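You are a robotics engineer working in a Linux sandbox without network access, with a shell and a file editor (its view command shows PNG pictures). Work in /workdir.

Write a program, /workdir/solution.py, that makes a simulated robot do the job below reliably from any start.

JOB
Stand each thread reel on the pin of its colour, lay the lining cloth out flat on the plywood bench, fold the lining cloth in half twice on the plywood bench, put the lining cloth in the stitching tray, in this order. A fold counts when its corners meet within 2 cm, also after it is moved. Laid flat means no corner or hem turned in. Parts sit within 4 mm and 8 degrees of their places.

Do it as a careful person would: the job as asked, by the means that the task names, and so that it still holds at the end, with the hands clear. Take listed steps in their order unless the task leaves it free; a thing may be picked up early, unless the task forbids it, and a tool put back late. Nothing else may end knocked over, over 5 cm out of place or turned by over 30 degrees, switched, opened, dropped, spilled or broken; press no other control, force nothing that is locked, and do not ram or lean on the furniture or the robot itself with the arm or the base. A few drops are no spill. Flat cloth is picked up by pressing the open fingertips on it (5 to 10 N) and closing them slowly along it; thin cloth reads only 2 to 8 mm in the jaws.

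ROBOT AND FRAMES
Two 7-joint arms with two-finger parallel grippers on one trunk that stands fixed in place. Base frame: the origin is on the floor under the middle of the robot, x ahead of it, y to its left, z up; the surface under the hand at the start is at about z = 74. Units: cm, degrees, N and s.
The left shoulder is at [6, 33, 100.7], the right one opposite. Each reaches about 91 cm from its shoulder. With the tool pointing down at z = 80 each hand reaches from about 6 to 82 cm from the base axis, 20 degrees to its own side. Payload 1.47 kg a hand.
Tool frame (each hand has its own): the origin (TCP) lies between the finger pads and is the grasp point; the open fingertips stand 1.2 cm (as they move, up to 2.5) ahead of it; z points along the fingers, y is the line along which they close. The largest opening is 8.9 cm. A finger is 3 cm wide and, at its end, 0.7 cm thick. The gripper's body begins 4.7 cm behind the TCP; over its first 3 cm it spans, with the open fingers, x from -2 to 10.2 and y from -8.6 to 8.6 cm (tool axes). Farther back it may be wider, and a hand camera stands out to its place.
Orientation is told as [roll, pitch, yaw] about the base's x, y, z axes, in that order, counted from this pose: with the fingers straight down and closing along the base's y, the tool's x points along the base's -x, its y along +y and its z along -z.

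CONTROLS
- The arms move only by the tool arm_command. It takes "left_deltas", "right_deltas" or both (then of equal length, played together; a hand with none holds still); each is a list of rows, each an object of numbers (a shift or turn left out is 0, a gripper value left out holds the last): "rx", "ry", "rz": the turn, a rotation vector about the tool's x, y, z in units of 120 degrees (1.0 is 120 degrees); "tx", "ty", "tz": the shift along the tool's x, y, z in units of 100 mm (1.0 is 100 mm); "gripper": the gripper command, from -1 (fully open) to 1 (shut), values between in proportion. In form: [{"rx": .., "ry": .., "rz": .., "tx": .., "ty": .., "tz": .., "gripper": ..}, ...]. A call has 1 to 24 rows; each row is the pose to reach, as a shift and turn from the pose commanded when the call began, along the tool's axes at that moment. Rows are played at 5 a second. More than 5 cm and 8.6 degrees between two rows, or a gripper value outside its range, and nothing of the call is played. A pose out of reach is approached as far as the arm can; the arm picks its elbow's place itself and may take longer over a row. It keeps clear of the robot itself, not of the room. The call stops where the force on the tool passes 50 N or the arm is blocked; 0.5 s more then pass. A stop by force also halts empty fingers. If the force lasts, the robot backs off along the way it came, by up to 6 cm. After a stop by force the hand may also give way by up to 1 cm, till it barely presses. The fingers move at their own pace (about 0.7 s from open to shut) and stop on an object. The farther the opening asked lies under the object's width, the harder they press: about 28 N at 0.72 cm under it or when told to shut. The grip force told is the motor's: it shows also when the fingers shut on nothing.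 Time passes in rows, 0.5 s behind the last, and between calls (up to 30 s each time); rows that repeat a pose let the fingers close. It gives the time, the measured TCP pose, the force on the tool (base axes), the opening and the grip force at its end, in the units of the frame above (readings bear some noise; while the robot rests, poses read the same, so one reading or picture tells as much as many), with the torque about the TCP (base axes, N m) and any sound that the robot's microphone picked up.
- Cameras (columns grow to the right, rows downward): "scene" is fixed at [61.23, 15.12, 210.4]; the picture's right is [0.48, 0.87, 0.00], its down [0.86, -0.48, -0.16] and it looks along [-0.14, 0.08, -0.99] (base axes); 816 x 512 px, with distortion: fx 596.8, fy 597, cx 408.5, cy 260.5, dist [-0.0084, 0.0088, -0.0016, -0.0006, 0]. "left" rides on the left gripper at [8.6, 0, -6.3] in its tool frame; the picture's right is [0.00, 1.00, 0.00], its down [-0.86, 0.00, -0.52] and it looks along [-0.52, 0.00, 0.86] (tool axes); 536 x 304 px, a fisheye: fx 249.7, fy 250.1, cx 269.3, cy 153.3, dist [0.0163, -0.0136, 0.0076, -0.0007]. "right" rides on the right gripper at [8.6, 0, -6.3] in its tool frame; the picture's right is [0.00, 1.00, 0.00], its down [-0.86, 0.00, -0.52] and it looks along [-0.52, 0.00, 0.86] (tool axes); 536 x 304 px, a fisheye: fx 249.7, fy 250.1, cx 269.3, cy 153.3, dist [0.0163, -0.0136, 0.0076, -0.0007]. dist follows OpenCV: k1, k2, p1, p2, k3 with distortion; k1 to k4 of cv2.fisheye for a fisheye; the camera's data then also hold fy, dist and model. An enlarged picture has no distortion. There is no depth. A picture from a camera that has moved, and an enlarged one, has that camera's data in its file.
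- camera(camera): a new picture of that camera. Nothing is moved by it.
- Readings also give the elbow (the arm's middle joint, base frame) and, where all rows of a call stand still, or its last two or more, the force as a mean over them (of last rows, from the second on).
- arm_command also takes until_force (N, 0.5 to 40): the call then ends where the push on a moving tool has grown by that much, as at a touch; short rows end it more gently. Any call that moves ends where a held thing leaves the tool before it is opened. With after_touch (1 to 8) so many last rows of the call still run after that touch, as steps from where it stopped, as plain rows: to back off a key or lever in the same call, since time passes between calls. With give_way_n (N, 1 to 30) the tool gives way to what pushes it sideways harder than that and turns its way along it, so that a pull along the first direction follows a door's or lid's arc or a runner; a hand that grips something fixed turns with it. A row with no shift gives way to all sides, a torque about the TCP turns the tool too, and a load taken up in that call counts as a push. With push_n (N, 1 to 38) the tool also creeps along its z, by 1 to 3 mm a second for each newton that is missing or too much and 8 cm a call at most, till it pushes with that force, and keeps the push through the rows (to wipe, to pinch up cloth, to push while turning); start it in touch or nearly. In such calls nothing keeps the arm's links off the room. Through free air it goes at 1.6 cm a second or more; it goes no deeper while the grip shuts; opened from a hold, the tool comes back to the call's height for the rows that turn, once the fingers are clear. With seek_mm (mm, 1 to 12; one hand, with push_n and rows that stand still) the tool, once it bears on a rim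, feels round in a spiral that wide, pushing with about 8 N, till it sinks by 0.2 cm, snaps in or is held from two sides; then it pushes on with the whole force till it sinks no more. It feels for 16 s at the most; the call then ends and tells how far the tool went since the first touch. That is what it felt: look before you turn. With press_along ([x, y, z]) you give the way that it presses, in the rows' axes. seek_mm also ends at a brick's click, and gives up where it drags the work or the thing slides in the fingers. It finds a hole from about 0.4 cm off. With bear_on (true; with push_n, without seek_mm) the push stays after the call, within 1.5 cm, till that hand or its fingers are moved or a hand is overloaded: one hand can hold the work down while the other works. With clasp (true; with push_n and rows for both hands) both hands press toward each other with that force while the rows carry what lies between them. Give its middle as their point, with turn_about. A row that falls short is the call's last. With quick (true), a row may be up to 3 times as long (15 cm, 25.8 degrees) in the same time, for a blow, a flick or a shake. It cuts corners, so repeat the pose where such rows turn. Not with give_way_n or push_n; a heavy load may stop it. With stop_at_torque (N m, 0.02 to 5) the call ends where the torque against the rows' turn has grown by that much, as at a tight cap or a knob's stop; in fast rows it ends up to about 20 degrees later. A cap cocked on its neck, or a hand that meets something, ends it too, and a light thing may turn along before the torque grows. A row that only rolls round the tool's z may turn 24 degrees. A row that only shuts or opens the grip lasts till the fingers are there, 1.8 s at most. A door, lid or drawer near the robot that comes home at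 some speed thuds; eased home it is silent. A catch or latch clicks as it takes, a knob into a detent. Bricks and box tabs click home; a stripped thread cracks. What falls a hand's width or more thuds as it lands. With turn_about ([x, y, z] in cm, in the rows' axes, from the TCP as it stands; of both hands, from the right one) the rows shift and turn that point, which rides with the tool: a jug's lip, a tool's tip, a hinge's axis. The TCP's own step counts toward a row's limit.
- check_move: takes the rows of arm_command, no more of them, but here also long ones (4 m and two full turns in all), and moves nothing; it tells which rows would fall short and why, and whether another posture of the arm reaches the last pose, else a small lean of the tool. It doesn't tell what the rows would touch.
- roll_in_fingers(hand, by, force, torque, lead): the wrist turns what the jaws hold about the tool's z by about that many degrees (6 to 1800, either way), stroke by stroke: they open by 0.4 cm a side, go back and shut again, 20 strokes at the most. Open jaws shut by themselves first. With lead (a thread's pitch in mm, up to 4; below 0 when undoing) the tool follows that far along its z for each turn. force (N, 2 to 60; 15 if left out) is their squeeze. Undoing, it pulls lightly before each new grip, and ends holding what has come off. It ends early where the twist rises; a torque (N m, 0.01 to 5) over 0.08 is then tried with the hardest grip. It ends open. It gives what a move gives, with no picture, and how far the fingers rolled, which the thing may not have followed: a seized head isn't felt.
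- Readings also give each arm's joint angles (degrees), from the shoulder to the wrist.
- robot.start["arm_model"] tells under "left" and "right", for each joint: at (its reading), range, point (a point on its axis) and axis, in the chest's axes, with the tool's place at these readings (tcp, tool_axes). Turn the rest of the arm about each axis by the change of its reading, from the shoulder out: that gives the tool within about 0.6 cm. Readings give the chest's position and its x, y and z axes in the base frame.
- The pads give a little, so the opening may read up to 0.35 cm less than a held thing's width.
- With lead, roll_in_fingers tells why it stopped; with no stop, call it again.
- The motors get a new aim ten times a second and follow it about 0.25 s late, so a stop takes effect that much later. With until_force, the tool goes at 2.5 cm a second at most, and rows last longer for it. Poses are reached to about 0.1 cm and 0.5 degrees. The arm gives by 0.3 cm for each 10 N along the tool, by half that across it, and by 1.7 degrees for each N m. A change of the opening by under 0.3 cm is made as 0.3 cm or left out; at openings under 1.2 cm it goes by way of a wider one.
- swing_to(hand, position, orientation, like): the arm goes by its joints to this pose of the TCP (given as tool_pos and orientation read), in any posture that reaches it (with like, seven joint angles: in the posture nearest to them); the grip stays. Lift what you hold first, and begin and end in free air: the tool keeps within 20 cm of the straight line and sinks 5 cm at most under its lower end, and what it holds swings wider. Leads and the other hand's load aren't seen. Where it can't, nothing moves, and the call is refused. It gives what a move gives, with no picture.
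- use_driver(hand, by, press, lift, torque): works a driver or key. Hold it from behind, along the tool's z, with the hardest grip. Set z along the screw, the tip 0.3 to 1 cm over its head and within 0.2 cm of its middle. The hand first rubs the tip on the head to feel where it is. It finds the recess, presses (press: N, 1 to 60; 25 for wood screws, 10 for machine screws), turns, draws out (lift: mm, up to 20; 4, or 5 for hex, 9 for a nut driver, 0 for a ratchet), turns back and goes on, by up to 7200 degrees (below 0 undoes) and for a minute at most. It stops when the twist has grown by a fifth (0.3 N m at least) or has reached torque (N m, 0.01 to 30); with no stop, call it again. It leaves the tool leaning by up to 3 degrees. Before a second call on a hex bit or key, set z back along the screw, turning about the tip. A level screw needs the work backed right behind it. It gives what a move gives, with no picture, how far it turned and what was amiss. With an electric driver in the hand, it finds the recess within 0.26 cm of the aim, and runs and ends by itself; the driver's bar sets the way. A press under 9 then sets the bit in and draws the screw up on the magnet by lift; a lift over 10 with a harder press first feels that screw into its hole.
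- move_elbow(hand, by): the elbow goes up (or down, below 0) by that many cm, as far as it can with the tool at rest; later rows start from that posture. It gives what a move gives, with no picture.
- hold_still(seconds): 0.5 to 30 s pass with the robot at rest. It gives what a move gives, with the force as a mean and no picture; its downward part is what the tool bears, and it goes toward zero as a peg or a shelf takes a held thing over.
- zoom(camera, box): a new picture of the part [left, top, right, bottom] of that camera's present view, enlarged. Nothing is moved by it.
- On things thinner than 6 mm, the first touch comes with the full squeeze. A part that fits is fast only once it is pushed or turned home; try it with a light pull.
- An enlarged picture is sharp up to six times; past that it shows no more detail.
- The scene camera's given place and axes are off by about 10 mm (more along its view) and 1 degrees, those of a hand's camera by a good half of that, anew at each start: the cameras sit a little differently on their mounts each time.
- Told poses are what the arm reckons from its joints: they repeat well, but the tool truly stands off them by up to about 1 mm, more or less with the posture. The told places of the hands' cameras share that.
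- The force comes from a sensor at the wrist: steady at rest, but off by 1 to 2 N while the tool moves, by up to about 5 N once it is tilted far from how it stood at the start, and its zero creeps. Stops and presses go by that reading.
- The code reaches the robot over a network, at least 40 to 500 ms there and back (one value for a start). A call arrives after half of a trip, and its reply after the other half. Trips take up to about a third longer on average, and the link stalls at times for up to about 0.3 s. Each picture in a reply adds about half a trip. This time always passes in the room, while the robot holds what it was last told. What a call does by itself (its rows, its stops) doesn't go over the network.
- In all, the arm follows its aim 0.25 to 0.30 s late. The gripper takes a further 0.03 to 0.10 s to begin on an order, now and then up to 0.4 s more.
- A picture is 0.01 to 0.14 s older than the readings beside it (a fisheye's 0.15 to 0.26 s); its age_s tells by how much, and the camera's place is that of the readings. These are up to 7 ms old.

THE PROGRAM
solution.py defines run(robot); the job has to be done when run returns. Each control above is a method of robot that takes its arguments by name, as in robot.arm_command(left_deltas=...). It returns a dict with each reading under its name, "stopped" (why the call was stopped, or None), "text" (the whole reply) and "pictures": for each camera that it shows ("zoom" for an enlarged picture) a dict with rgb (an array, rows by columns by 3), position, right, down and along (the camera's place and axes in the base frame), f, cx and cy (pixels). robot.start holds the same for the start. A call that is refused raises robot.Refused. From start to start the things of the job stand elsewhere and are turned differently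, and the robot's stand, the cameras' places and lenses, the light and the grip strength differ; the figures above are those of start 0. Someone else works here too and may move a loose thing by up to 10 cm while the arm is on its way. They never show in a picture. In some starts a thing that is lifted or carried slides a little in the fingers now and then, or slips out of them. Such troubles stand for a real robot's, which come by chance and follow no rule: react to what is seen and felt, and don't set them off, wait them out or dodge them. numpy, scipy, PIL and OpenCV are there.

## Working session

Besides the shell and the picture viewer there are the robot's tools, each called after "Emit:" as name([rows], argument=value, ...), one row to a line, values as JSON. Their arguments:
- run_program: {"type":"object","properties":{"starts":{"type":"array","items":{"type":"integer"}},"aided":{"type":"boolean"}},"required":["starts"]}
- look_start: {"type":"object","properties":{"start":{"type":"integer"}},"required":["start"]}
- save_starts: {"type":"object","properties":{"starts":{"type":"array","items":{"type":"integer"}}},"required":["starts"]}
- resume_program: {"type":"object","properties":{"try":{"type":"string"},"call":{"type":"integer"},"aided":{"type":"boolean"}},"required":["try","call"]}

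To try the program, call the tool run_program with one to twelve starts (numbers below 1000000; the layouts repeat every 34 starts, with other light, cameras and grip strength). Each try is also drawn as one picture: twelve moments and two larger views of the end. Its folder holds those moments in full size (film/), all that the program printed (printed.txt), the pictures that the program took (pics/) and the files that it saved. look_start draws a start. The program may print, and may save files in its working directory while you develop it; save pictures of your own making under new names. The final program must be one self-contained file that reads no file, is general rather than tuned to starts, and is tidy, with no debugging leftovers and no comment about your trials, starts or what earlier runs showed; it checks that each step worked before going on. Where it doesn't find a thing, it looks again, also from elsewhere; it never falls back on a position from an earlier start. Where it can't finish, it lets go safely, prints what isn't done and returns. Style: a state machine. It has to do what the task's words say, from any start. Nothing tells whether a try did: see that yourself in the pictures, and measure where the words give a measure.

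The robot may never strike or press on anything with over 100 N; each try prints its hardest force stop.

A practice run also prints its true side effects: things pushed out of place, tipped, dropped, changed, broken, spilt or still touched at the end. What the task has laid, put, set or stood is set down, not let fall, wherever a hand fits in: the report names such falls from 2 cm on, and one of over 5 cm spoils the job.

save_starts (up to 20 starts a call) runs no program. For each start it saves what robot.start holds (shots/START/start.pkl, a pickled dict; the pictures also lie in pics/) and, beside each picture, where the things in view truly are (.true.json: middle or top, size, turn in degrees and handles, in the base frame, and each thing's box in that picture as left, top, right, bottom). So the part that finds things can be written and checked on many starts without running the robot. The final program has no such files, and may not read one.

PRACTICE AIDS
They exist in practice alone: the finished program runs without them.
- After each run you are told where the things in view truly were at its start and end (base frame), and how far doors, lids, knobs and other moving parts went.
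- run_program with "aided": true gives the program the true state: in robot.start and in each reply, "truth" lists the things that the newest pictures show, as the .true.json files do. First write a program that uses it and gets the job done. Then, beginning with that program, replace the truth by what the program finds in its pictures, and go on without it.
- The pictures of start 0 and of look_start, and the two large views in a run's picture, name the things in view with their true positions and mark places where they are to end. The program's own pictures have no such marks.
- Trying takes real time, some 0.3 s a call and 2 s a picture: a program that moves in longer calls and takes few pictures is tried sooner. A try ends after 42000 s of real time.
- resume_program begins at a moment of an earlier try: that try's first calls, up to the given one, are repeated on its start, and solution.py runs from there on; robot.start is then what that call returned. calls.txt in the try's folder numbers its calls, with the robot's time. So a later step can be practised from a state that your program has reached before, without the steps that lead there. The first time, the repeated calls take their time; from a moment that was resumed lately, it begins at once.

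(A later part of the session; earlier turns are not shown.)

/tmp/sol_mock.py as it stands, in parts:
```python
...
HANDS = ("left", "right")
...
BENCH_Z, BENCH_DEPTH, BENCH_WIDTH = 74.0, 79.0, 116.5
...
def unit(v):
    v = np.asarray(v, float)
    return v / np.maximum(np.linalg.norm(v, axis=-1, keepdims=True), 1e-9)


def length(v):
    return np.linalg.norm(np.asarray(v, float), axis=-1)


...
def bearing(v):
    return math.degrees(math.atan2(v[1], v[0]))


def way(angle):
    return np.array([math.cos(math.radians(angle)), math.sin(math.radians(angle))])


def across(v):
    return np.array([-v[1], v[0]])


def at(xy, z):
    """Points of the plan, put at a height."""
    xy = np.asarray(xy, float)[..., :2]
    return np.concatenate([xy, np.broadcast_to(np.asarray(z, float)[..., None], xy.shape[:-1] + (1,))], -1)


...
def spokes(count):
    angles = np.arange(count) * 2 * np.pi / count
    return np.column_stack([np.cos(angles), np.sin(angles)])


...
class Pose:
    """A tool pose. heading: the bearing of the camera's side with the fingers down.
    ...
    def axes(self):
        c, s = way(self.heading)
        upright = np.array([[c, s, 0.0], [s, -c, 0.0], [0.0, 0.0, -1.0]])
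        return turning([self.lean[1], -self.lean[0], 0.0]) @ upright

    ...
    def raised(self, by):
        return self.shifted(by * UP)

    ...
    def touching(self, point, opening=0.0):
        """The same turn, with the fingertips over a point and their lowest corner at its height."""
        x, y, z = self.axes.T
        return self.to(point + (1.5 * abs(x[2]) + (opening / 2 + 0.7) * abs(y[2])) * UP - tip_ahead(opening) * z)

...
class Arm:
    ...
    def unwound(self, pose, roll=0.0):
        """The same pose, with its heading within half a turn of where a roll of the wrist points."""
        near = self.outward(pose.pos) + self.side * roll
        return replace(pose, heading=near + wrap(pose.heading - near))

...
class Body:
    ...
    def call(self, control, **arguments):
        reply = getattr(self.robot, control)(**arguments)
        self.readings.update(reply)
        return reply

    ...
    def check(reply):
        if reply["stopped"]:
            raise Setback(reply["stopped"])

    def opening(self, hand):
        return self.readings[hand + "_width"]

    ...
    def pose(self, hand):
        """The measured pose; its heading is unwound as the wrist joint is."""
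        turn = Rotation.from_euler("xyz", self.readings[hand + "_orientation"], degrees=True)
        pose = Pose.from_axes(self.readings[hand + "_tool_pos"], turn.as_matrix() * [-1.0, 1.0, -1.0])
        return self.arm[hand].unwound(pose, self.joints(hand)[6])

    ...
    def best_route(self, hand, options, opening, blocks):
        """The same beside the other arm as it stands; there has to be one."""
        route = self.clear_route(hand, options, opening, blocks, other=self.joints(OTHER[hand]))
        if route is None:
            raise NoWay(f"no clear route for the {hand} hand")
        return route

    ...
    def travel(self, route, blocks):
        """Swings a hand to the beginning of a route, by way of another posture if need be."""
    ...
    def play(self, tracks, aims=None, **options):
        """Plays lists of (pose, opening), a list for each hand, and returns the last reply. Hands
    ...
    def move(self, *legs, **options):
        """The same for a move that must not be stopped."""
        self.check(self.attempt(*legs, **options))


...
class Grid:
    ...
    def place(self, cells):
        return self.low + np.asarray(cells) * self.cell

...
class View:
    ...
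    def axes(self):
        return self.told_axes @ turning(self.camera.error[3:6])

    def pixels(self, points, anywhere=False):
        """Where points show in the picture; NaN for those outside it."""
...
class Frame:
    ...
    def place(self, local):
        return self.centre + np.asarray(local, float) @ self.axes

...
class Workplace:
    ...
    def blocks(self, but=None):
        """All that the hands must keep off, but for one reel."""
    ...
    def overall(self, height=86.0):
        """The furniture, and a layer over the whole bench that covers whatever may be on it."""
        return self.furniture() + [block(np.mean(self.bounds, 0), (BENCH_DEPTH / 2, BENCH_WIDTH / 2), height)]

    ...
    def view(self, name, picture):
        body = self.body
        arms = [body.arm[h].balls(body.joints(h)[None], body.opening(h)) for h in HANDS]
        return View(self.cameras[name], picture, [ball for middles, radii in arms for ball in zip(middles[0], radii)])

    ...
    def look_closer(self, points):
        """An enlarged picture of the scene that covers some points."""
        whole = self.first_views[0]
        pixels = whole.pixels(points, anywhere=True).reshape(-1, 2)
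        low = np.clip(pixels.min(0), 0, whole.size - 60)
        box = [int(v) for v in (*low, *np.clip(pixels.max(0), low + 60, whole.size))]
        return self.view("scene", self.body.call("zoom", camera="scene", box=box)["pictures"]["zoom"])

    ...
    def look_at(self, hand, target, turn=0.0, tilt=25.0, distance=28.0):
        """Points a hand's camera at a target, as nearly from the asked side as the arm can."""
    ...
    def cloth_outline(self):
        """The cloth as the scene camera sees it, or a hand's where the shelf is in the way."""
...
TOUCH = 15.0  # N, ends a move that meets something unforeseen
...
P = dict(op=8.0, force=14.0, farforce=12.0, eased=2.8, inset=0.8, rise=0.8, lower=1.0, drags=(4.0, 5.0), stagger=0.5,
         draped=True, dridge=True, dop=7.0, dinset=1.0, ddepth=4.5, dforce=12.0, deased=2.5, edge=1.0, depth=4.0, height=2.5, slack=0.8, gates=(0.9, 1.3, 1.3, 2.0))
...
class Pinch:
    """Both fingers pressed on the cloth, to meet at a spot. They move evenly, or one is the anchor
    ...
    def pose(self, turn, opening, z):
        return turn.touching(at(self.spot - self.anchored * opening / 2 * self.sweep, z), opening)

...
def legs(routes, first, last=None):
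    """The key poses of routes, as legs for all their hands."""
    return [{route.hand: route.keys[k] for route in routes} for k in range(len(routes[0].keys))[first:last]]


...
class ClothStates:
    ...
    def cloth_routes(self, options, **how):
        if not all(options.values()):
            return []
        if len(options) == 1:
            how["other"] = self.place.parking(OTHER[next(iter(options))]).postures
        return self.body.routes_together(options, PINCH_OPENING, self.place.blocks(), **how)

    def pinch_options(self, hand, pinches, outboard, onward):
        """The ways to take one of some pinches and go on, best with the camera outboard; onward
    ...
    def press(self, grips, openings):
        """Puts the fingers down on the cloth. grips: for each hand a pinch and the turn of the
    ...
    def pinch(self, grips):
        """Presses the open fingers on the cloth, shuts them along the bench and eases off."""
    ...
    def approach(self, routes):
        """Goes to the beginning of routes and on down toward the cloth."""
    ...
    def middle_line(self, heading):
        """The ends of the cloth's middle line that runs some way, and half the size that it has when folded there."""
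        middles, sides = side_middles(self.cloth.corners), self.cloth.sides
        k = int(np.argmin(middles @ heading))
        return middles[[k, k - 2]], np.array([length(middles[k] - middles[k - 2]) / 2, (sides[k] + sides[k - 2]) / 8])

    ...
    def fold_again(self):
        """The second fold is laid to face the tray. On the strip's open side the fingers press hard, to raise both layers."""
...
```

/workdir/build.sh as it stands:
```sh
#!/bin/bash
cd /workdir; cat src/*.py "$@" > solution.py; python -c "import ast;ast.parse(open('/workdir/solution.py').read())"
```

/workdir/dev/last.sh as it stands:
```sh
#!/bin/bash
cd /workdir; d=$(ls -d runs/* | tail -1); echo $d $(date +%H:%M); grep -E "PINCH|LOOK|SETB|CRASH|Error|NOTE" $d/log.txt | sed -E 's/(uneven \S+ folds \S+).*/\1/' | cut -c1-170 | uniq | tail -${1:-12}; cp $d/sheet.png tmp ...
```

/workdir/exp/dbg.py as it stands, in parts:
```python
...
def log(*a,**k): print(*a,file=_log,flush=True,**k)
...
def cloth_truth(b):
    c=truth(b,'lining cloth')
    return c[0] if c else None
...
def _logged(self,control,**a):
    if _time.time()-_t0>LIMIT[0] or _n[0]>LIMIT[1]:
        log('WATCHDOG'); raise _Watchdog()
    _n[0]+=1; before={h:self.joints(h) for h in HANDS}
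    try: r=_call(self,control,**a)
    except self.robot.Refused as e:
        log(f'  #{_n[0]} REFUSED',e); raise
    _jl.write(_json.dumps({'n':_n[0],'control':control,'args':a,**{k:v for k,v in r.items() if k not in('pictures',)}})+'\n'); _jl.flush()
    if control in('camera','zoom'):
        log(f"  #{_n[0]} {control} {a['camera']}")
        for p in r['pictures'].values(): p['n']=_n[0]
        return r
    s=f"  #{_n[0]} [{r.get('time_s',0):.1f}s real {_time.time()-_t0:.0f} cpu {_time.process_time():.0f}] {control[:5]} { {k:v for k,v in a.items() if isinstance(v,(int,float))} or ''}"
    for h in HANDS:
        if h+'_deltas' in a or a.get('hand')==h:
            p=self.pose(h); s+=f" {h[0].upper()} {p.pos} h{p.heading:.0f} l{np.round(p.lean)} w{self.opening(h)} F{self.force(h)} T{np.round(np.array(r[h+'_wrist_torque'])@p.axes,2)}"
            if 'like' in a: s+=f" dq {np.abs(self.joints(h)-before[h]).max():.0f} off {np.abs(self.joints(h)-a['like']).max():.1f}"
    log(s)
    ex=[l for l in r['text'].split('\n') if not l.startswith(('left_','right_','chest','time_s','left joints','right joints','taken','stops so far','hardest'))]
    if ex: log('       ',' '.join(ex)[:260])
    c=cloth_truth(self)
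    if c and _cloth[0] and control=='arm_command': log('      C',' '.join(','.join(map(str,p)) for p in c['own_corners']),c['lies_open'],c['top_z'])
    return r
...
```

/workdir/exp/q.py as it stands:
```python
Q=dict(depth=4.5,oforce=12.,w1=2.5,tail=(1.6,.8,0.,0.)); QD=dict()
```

```bash
cd /workdir; cat > exp/wlib.py <<'EOF'

from PIL import Image
_shots=[]
def _add(r,tag):
    s=min(400/r.shape[1],300/r.shape[0]); im=np.zeros((300,400,3),np.uint8); r=cv2.resize(r,None,fx=s,fy=s,interpolation=cv2.INTER_AREA)[:300,:400]; im[:r.shape[0],:r.shape[1]]=r
    cv2.putText(im,tag,(4,16),0,.5,(255,255,0),1); _shots.append(im); sheet()
def snap(j,hand,tag='',box=(148,110,388,290)):
    r=j.body.call('zoom',camera=hand,box=list(box))['pictures']['zoom']['rgb']; _add(np.clip(255*(r/255.)**.8,0,255).astype(np.uint8),tag)
def snap_at(j,hand,point,tag='',half=60):
    v=j.place.view(hand,j.body.call('camera',camera=hand)['pictures'][hand]); c=v.pixels(np.array(point,float),anywhere=True); c=np.clip(c,[half*4/3,half],[535-half*4/3,303-half])
    snap(j,hand,tag,[int(x) for x in(c[0]-half*4/3,c[1]-half,c[0]+half*4/3,c[1]+half)])
def snap_scene(j,tag=''):
    c=j.cloth.rim; _add(j.place.look_closer(at(c[::5,None]+4*spokes(8),74.)).picture['rgb'],tag)
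def sheet(n=3):
    s=_shots+[0*_shots[0]]*(-len(_shots)%n)
    Image.fromarray(np.vstack([np.hstack(s[k:k+n]) for k in range(0,len(s),n)])).save('sheet.png')
def CT(j): return np.array(cloth_truth(j.body)['own_corners'])
def note(j,tag):
    C=CT(j); log('NOTE',tag,f'S {length(C[:,None]-C).max():.1f}',' '.join(','.join(f'{v:.1f}' for v in c) for c in C),cloth_truth(j.body)['top_z'],[j.body.opening(h) for h in HANDS])
def scooping(turn,spot,z,opening):
    """the lower finger's tip at a spot"""
    y=turn.axes[:,1]; y=y*np.sign(y[2])
    return turn.touching(at(spot+opening/2*y[:2],z),opening)
def goto(j,hand,poses,opening=6.):
    r=j.body.best_route(hand,[(k,p if isinstance(p,list) else [p]) for k,p in enumerate(poses)],opening,j.place.blocks()); j.body.travel(r,j.place.overall(80.)); return r
def ruck(j,hand,spot,sweep,op,to,force):
    b=j.body; pinch=Pinch(spot,sweep,op,force,most_tilt=7)
    R=j.cloth_routes({hand:j.pinch_options(hand,[pinch],way(0.),lambda p,t:[(0.,[])])}); j.approach(R); turn=R[0].note[1]
    aims,heights=j.press({hand:R[0].note},{hand:op}); z=heights[hand]
    steps=[(o,z) for o in(op,*np.linspace(op,to,round(1.5+1.6*(op-to))),to)]+[(to+.4,z+.8),(to+1.,z+2.),(to+1.5,z+4.),(to+1.5,z+7.),(to+1.5,z+10)]
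    b.check(b.play({hand:[(pinch.pose(turn,o,h),o) for o,h in steps]},aims))
EOF
cat > exp/w1.py <<'EOF'
def experiment(name,j):
    b=j.body; p=j.place; j.cloth=p.cloth_outline(); note(j,'start')
    ends,half=j.middle_line(way(0.)); line=unit(ends[1]-ends[0]); N=ends[0]; log('NOTE',ends,half)
    p.look_at('left',at(N,75.),turn=-0,tilt=55,distance=24) if 0 else 0
    ruck(j,'right',N+1.5*line,across(line),8.6,4.,12.); note(j,'ruck')
    T=[b.arm['right'].unwound(Pose(at(N,74),bearing(line)+s,tuple(50*line))) for s in(90,-90)]
    r=goto(j,'right',[[scooping(t,N-4*line,80.,6.),scooping(t,N-3*line,74.3,6.)] for t in T]); t=r.keys[0]
    b.move({'right':scooping(t,N-3*line,74.3,6.),'open':{'right':6.}},until_force=8); snap(j,'right','before'); note(j,'before')
    b.move({'right':scooping(t,N+2*line,74.3,6.)},speed=3.); snap(j,'right','in'); note(j,'in')
    b.check(b.play({'right':[(scooping(t,N+2*line,74.3+.1*(6-o),o),o) for o in(*np.linspace(6,0,9),0,0,0)]})); snap(j,'right','shut'); note(j,'shut')
    b.move({'right':b.pose('right').raised(8.)},speed=6.); snap(j,'right','up'); note(j,'up')
    v=p.look_at('left',at(N,80.),tilt=40,distance=25); snap_at(j,'left',at(N,80.),'left')
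EOF
cat > dev/z.sh <<'EOF'
#!/bin/bash
cd /workdir; echo "Q=dict($2)" > exp/q.py; ./build.sh exp/dbg.py exp/res.py exp/wlib.py exp/q.py exp/$1.py
EOF
dev/z.sh w1
```

```text
(no output)
```

Emit:
resume_program(try="035_start54", call=214, aided=true)

```text
start 54: the program ran to its end; ended at 518 s after 26 calls; force stops 0; side effects: lining is still touched; picture: runs/057_start54/film.png
truly, at the start (base frame, cm): stitching tray middle [53.5, -31.5, 76.7], turned -107.0 degrees; thread reel middle [48.2, 25.4, 76.8], turned 66.0 degrees; thread reel middle [65.4, 40.9, 76.8], turned 28.0 degrees; thread reel middle [46.1, 39.0, 77.7], turned -103.0 degrees; thread reel middle [52.1, 37.6, 77.7], turned -103.0 degrees; thread reel middle [55.7, 26.3, 76.8], turned 60.0 degrees; lining cloth middle [50.4, 6.6, 76.1], its own corners [[56.4, 12.8, 74.1], [61.0, 2.3, 74.1], [47.2, -4.9, 74.1], [38.3, 17.3, 74.1]], 28% lying open; plywood bench top [64.5, 0.7, 74.0], turned -90.0 degrees; stitching tray top [50.1, -30.4, 74.5], turned -107.0 degrees; reel board middle [46.1, 39.0, 74.4], turned -103.0 degrees
truly, at the end (base frame, cm): stitching tray middle [53.5, -31.5, 76.7], turned -107.0 degrees; thread reel middle [55.7, 44.8, 76.8], turned 81.0 degrees; thread reel middle [65.4, 40.9, 76.8], turned 28.0 degrees; thread reel middle [46.1, 39.0, 77.7], turned -103.0 degrees; thread reel middle [52.1, 37.6, 77.7], turned -103.0 degrees; thread reel middle [51.9, 49.4, 76.8], turned 87.0 degrees; lining cloth middle [46.4, 10.2, 75.2], its own corners [[36.3, 26.8, 74.1], [35.9, -5.9, 74.1], [32.5, -3.6, 74.1], [35.4, 22.5, 74.1]], 46% lying open; plywood bench top [64.5, 0.7, 74.0], turned -90.0 degrees; stitching tray top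 [50.1, -30.4, 74.5], turned -107.0 degrees; reel board middle [46.1, 39.0, 74.4], turned -103.0 degrees
```

```bash
cd /workdir; dev/last.sh
```

```text
runs/057_start54 06:46
NOTE start S 37.9 37.5,29.1,74.1 37.3,-8.7,74.1 37.4,-8.8,74.1 37.4,28.7,74.1 74.5 [3.46, 3.52]
NOTE [[37.28 10.22]
NOTE ruck S 33.0 36.2,26.9,74.1 35.9,-6.0,74.1 36.0,-6.1,74.1 36.2,26.5,74.1 77.1 [3.46, 5.44]
NOTE before S 33.0 36.2,26.9,74.1 35.9,-6.0,74.1 36.0,-6.1,74.1 36.2,26.5,74.1 77.1 [3.46, 5.95]
NOTE in S 33.0 36.2,26.9,74.1 35.9,-5.9,74.1 36.0,-6.1,74.1 36.2,26.4,74.1 76.9 [3.46, 5.95]
NOTE shut S 33.0 36.3,26.8,74.1 35.9,-5.9,74.1 36.0,-6.2,74.1 36.2,26.3,74.1 76.4 [3.46, 0.16]
NOTE up S 32.7 36.3,26.8,74.1 35.9,-5.9,74.1 32.5,-3.6,74.1 35.4,22.5,74.1 84.4 [3.46, 0.16]
```

View /workdir/tmp/a.png

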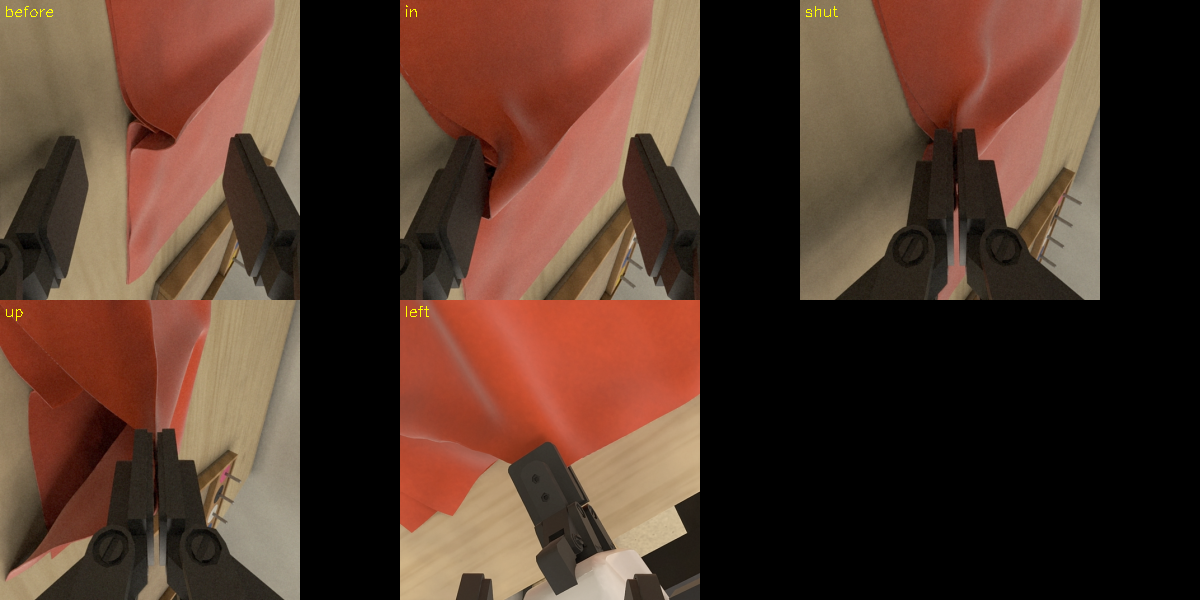

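```bash
cd /workdir; cat >> exp/wlib.py <<'EOF'
def strokes(j,grips,plan,rise,tags=True):
    """plan: for each hand the (from,to) openings of its strokes"""
    b=j.body; aims,heights=j.press(grips,{h:plan[h][0][0] for h in grips}); tracks={}
    n=len(next(iter(plan.values())))
    for k in range(n):
        for h,(pinch,turn) in grips.items():
            op,to=plan[h][k]; z=heights[h]; steps=[]
            if k: was=plan[h][k-1][1]; steps=[(was,BENCH_Z+.3),(was+.5,BENCH_Z+.9),((was+op)/2,BENCH_Z+1.1),(op,BENCH_Z+1.1),(op,BENCH_Z+1.1),(op,BENCH_Z+.4),(op,z)]
            steps+=[(o,z) for o in(op,*np.linspace(op,to,8),to)]
            tracks[h]=[(pinch.pose(turn,o,y),o) for o,y in steps]
        b.check(b.play(tracks,aims)); aims={h:t[-1][0] for h,t in tracks.items()}
        if tags: snap(j,'right',f'stroke {k}',(168,130,368,280)); note(j,'stroke')
    for h,(pinch,turn) in grips.items():
        to=plan[h][-1][1]; tracks[h]=[(pinch.pose(turn,o,BENCH_Z+y),o) for o,y in[(to,.3),(to,rise),(to,rise),*[(o,rise) for o in np.linspace(to,0,6)],(0,rise),(0,rise)]]
    b.check(b.play(tracks,aims)); j.holding=dict(grips)
    if tags: snap(j,'right','shut',(168,130,368,280)); snap(j,'left','shut',(168,130,368,280)); note(j,'shut')
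EOF
cat > exp/w2.py <<'EOF'
def experiment(name,j):
    b=j.body; p=j.place; j.cloth=p.cloth_outline(); note(j,'start'); j.folds=1; j.crease=way(0.)
    plan=Q['plan']; bite=sum(a-c for a,c in plan)/2+plan[-1][1]/2-Q['rise']*.5-.6
    Pinch.bite=property(lambda s:bite)
    j.pinch=lambda grips:strokes(j,grips,dict.fromkeys(grips,plan),Q['rise'])
    P.update(op=plan[0][0],inset=1.5,force=10.,farforce=10.,draped=Q.get('draped',True))
    td=j.trail_down
    def trail_down(routes,speed):
        *hung,touch,drag,low,down,_,_=legs(routes,2)
        b.move(*hung,{'wait':1.},speed=14.); note(j,'hung'); snap(j,'right','hung',(108,40,428,280))
        b.move(touch,drag,low,speed=speed); note(j,'low'); b.move(down,until_force=TOUCH); note(j,'down'); snap(j,'right','down',(108,40,428,280))
    j.trail_down=trail_down
    j.drag_routes=lambda *a:True
    j.fold_again(); note(j,'end'); j.cloth=p.cloth_outline(); snap_scene(j,'end')
EOF
dev/z.sh w2 "plan=[(8.6,4.4),(8.6,4.4)],rise=1.0"
```

```text
(no output)
```

Emit:
resume_program(try="035_start54", call=214, aided=true)

```text
start 54: the program ran to its end; ended at 510 s after 18 calls; force stops 0; side effects: lining is still touched; picture: runs/058_start54/film.png
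truly, at the start (base frame, cm): stitching tray middle [53.5, -31.5, 76.7], turned -107.0 degrees; thread reel middle [48.2, 25.4, 76.8], turned 66.0 degrees; thread reel middle [65.4, 40.9, 76.8], turned 28.0 degrees; thread reel middle [46.1, 39.0, 77.7], turned -103.0 degrees; thread reel middle [52.1, 37.6, 77.7], turned -103.0 degrees; thread reel middle [55.7, 26.3, 76.8], turned 60.0 degrees; lining cloth middle [50.4, 6.6, 76.1], its own corners [[56.4, 12.8, 74.1], [61.0, 2.3, 74.1], [47.2, -4.9, 74.1], [38.3, 17.3, 74.1]], 28% lying open; plywood bench top [64.5, 0.7, 74.0], turned -90.0 degrees; stitching tray top [50.1, -30.4, 74.5], turned -107.0 degrees; reel board middle [46.1, 39.0, 74.4], turned -103.0 degrees
truly, at the end (base frame, cm): stitching tray middle [53.5, -31.5, 76.7], turned -107.0 degrees; thread reel middle [55.7, 44.8, 76.8], turned 81.0 degrees; thread reel middle [65.4, 40.9, 76.8], turned 28.0 degrees; thread reel middle [46.1, 39.0, 77.7], turned -103.0 degrees; thread reel middle [52.1, 37.6, 77.7], turned -103.0 degrees; thread reel middle [51.9, 49.4, 76.8], turned 87.0 degrees; lining cloth middle [47.8, 9.9, 74.5], its own corners [[37.4, 25.0, 74.1], [37.1, -4.0, 74.1], [37.2, -4.1, 74.1], [37.3, 24.6, 74.1]], 40% lying open; plywood bench top [64.5, 0.7, 74.0], turned -90.0 degrees; stitching tray top [50.1, -30.4, 74.5], turned -107.0 degrees; reel board middle [46.1, 39.0, 74.4], turned -103.0 degrees
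es})
    ~~~~~~~~~~^^^^^^^^^^^^^^^^^^^^^^^^^^^^^^^^^^^^^^^^^^^^^^
  File "solution.py", line 2478, in <lambda>
    j.pinch=lambda grips:strokes(j,grips,dict.fromkeys(grips,plan),Q['rise'])
                         ~~~~~~~^^^^^^^^^^^^^^^^^^^^^^^^^^^^^^^^^^^^^^^^^^^^^
  File "solution.py", line 2471, in strokes
    b.check(b.play(tracks,aims)); j.holding=dict(grips)
    ~~~~~~~^^^^^^^^^^^^^^^^^^^^^
  File "solution.py", line 392, in check
    raise Setback(reply["stopped"])
<run_path>.Setback: stopped in row 4 (left hand): the held thing left the tool; the commanded pose is now the measured one
```

```bash
cd /workdir; dev/last.sh
```

```text
runs/058_start54 06:50
NOTE start S 37.9 37.5,29.1,74.1 37.3,-8.7,74.1 37.4,-8.8,74.1 37.4,28.7,74.1 74.5 [3.46, 3.52]
NOTE stroke S 33.4 37.7,27.1,74.1 37.1,-6.2,74.1 37.2,-6.3,74.1 37.6,26.6,74.1 77.2 [4.19, 4.03]
NOTE stroke S 29.3 37.8,25.2,74.1 37.1,-4.0,74.1 37.2,-4.1,74.1 37.7,24.8,74.1 78.4 [4.19, 4.29]
CRASH Traceback (most recent call last):
```

View /workdir/tmp/a.png

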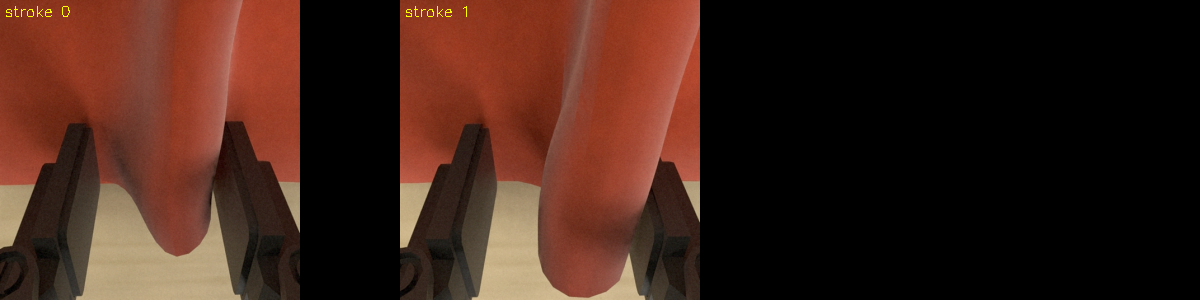

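```bash
cd /workdir; ls; ls exp dev src; wc -l src/*; cat exp/wlib.py; cat exp/w2.py
```

```text
__pycache__
build.sh
dev
exp
joints.jsonl
log.txt
old
pics
runs
shots
solution.py
src
start0
tmp
dev:
acc.py
c1.py
c2.py
c3.py
common.py
cs.py
d2.py
diag.py
dry.py
dry10.py
dry11.py
dry3.py
dry4.py
dry5.py
dry6.py
dry7.py
dry8.py
dry9.py
e15.py
e2.py
ed.py
edge.py
ev.py
f1.py
f2log.py
folds.py
fr.py
hc.py
hem.py
hg.py
hp.py
ikfit.py
ins.py
last.sh
lay.py
lays.py
lays2.py
lib.py
lifts.py
lk.py
looks.py
ly.py
mkres.py
mock.py
mockc.py
mockd.py
mockl.py
mont.py
moved.py
mp.py
mz.py
ns.py
outl.py
ov.py
par.sh
pics.py
pk.py
plan34.py
rack.py
recal.py
rl.py
room.py
rows.py
s1.py
s2.py
s3.py
seat.py
seq.py
sl.py
slide.py
sp.py
sq.py
st.py
t1.py
t9.py
tab.py
tips.py
tops_data.py
tops_stat.py
tops_test.py
tr.py
tri.py
trp.py
two.py
why.py
z.sh
zs.py

exp:
dbg.py
e1.py
e2.py
e3.py
q.py
quick.py
reelonly.py
res.py
w1.py
w2.py
wlib.py
x1.py
x10.py
x11.py
x12.py
x2.py
x3.py
x4.py
x5.py
x6.py
x7.py
x8.py
x9.py
y1.py
y2.py
y3.py
y4.py
y5.py
y6.py
y7.py
y8.py
y9.py
z1.py
z10.py
z11.py
z2.py
z3.py
z4.py
z5.py
z6.py
z7.py
z8.py
z9.py
zlib.py

src:
a_head.py
b_arm.py
c_body.py
d_view.py
e_find.py
e_outline.py
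f_world.py
g_reels.py
h_cloth.py
z_main.py
    73 src/a_head.py
   224 src/b_arm.py
   283 src/c_body.py
   143 src/d_view.py
   232 src/e_find.py
   118 src/e_outline.py
   250 src/f_world.py
   384 src/g_reels.py
   548 src/h_cloth.py
    59 src/z_main.py
  2314 total

from PIL import Image
_shots=[]
def _add(r,tag):
    s=min(400/r.shape[1],300/r.shape[0]); im=np.zeros((300,400,3),np.uint8); r=cv2.resize(r,None,fx=s,fy=s,interpolation=cv2.INTER_AREA)[:300,:400]; im[:r.shape[0],:r.shape[1]]=r
    cv2.putText(im,tag,(4,16),0,.5,(255,255,0),1); _shots.append(im); sheet()
def snap(j,hand,tag='',box=(148,110,388,290)):
    r=j.body.call('zoom',camera=hand,box=list(box))['pictures']['zoom']['rgb']; _add(np.clip(255*(r/255.)**.8,0,255).astype(np.uint8),tag)
def snap_at(j,hand,point,tag='',half=60):
    v=j.place.view(hand,j.body.call('camera',camera=hand)['pictures'][hand]); c=v.pixels(np.array(point,float),anywhere=True); c=np.clip(c,[half*4/3,half],[535-half*4/3,303-half])
    snap(j,hand,tag,[int(x) for x in(c[0]-half*4/3,c[1]-half,c[0]+half*4/3,c[1]+half)])
def snap_scene(j,tag=''):
    c=j.cloth.rim; _add(j.place.look_closer(at(c[::5,None]+4*spokes(8),74.)).picture['rgb'],tag)
def sheet(n=3):
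    s=_shots+[0*_shots[0]]*(-len(_shots)%n)
    Image.fromarray(np.vstack([np.hstack(s[k:k+n]) for k in range(0,len(s),n)])).save('sheet.png')
def CT(j): return np.array(cloth_truth(j.body)['own_corners'])
def note(j,tag):
    C=CT(j); log('NOTE',tag,f'S {length(C[:,None]-C).max():.1f}',' '.join(','.join(f'{v:.1f}' for v in c) for c in C),cloth_truth(j.body)['top_z'],[j.body.opening(h) for h in HANDS])
def scooping(turn,spot,z,opening):
    """the lower finger's tip at a spot"""
    y=turn.axes[:,1]; y=y*np.sign(y[2])
    return turn.touching(at(spot+opening/2*y[:2],z),opening)
def goto(j,hand,poses,opening=6.):
    r=j.body.best_route(hand,[(k,p if isinstance(p,list) else [p]) for k,p in enumerate(poses)],opening,j.place.blocks()); j.body.travel(r,j.place.overall(80.)); return r
def ruck(j,hand,spot,sweep,op,to,force):
    b=j.body; pinch=Pinch(spot,sweep,op,force,most_tilt=7)
    R=j.cloth_routes({hand:j.pinch_options(hand,[pinch],way(0.),lambda p,t:[(0.,[])])}); j.approach(R); turn=R[0].note[1]
    aims,heights=j.press({hand:R[0].note},{hand:op}); z=heights[hand]
    steps=[(o,z) for o in(op,*np.linspace(op,to,round(1.5+1.6*(op-to))),to)]+[(to+.4,z+.8),(to+1.,z+2.),(to+1.5,z+4.),(to+1.5,z+7.),(to+1.5,z+10)]
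    b.check(b.play({hand:[(pinch.pose(turn,o,h),o) for o,h in steps]},aims))
def strokes(j,grips,plan,rise,tags=True):
    """plan: for each hand the (from,to) openings of its strokes"""
    b=j.body; aims,heights=j.press(grips,{h:plan[h][0][0] for h in grips}); tracks={}
    n=len(next(iter(plan.values())))
    for k in range(n):
        for h,(pinch,turn) in grips.items():
            op,to=plan[h][k]; z=heights[h]; steps=[]
            if k: was=plan[h][k-1][1]; steps=[(was,BENCH_Z+.3),(was+.5,BENCH_Z+.9),((was+op)/2,BENCH_Z+1.1),(op,BENCH_Z+1.1),(op,BENCH_Z+1.1),(op,BENCH_Z+.4),(op,z)]
            steps+=[(o,z) for o in(op,*np.linspace(op,to,8),to)]
            tracks[h]=[(pinch.pose(turn,o,y),o) for o,y in steps]
        b.check(b.play(tracks,aims)); aims={h:t[-1][0] for h,t in tracks.items()}
        if tags: snap(j,'right',f'stroke {k}',(168,130,368,280)); note(j,'stroke')
    for h,(pinch,turn) in grips.items():
        to=plan[h][-1][1]; tracks[h]=[(pinch.pose(turn,o,BENCH_Z+y),o) for o,y in[(to,.3),(to,rise),(to,rise),*[(o,rise) for o in np.linspace(to,0,6)],(0,rise),(0,rise)]]
    b.check(b.play(tracks,aims)); j.holding=dict(grips)
    if tags: snap(j,'right','shut',(168,130,368,280)); snap(j,'left','shut',(168,130,368,280)); note(j,'shut')
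def experiment(name,j):
    b=j.body; p=j.place; j.cloth=p.cloth_outline(); note(j,'start'); j.folds=1; j.crease=way(0.)
    plan=Q['plan']; bite=sum(a-c for a,c in plan)/2+plan[-1][1]/2-Q['rise']*.5-.6
    Pinch.bite=property(lambda s:bite)
    j.pinch=lambda grips:strokes(j,grips,dict.fromkeys(grips,plan),Q['rise'])
    P.update(op=plan[0][0],inset=1.5,force=10.,farforce=10.,draped=Q.get('draped',True))
    td=j.trail_down
    def trail_down(routes,speed):
        *hung,touch,drag,low,down,_,_=legs(routes,2)
        b.move(*hung,{'wait':1.},speed=14.); note(j,'hung'); snap(j,'right','hung',(108,40,428,280))
        b.move(touch,drag,low,speed=speed); note(j,'low'); b.move(down,until_force=TOUCH); note(j,'down'); snap(j,'right','down',(108,40,428,280))
    j.trail_down=trail_down
    j.drag_routes=lambda *a:True
    j.fold_again(); note(j,'end'); j.cloth=p.cloth_outline(); snap_scene(j,'end')
```

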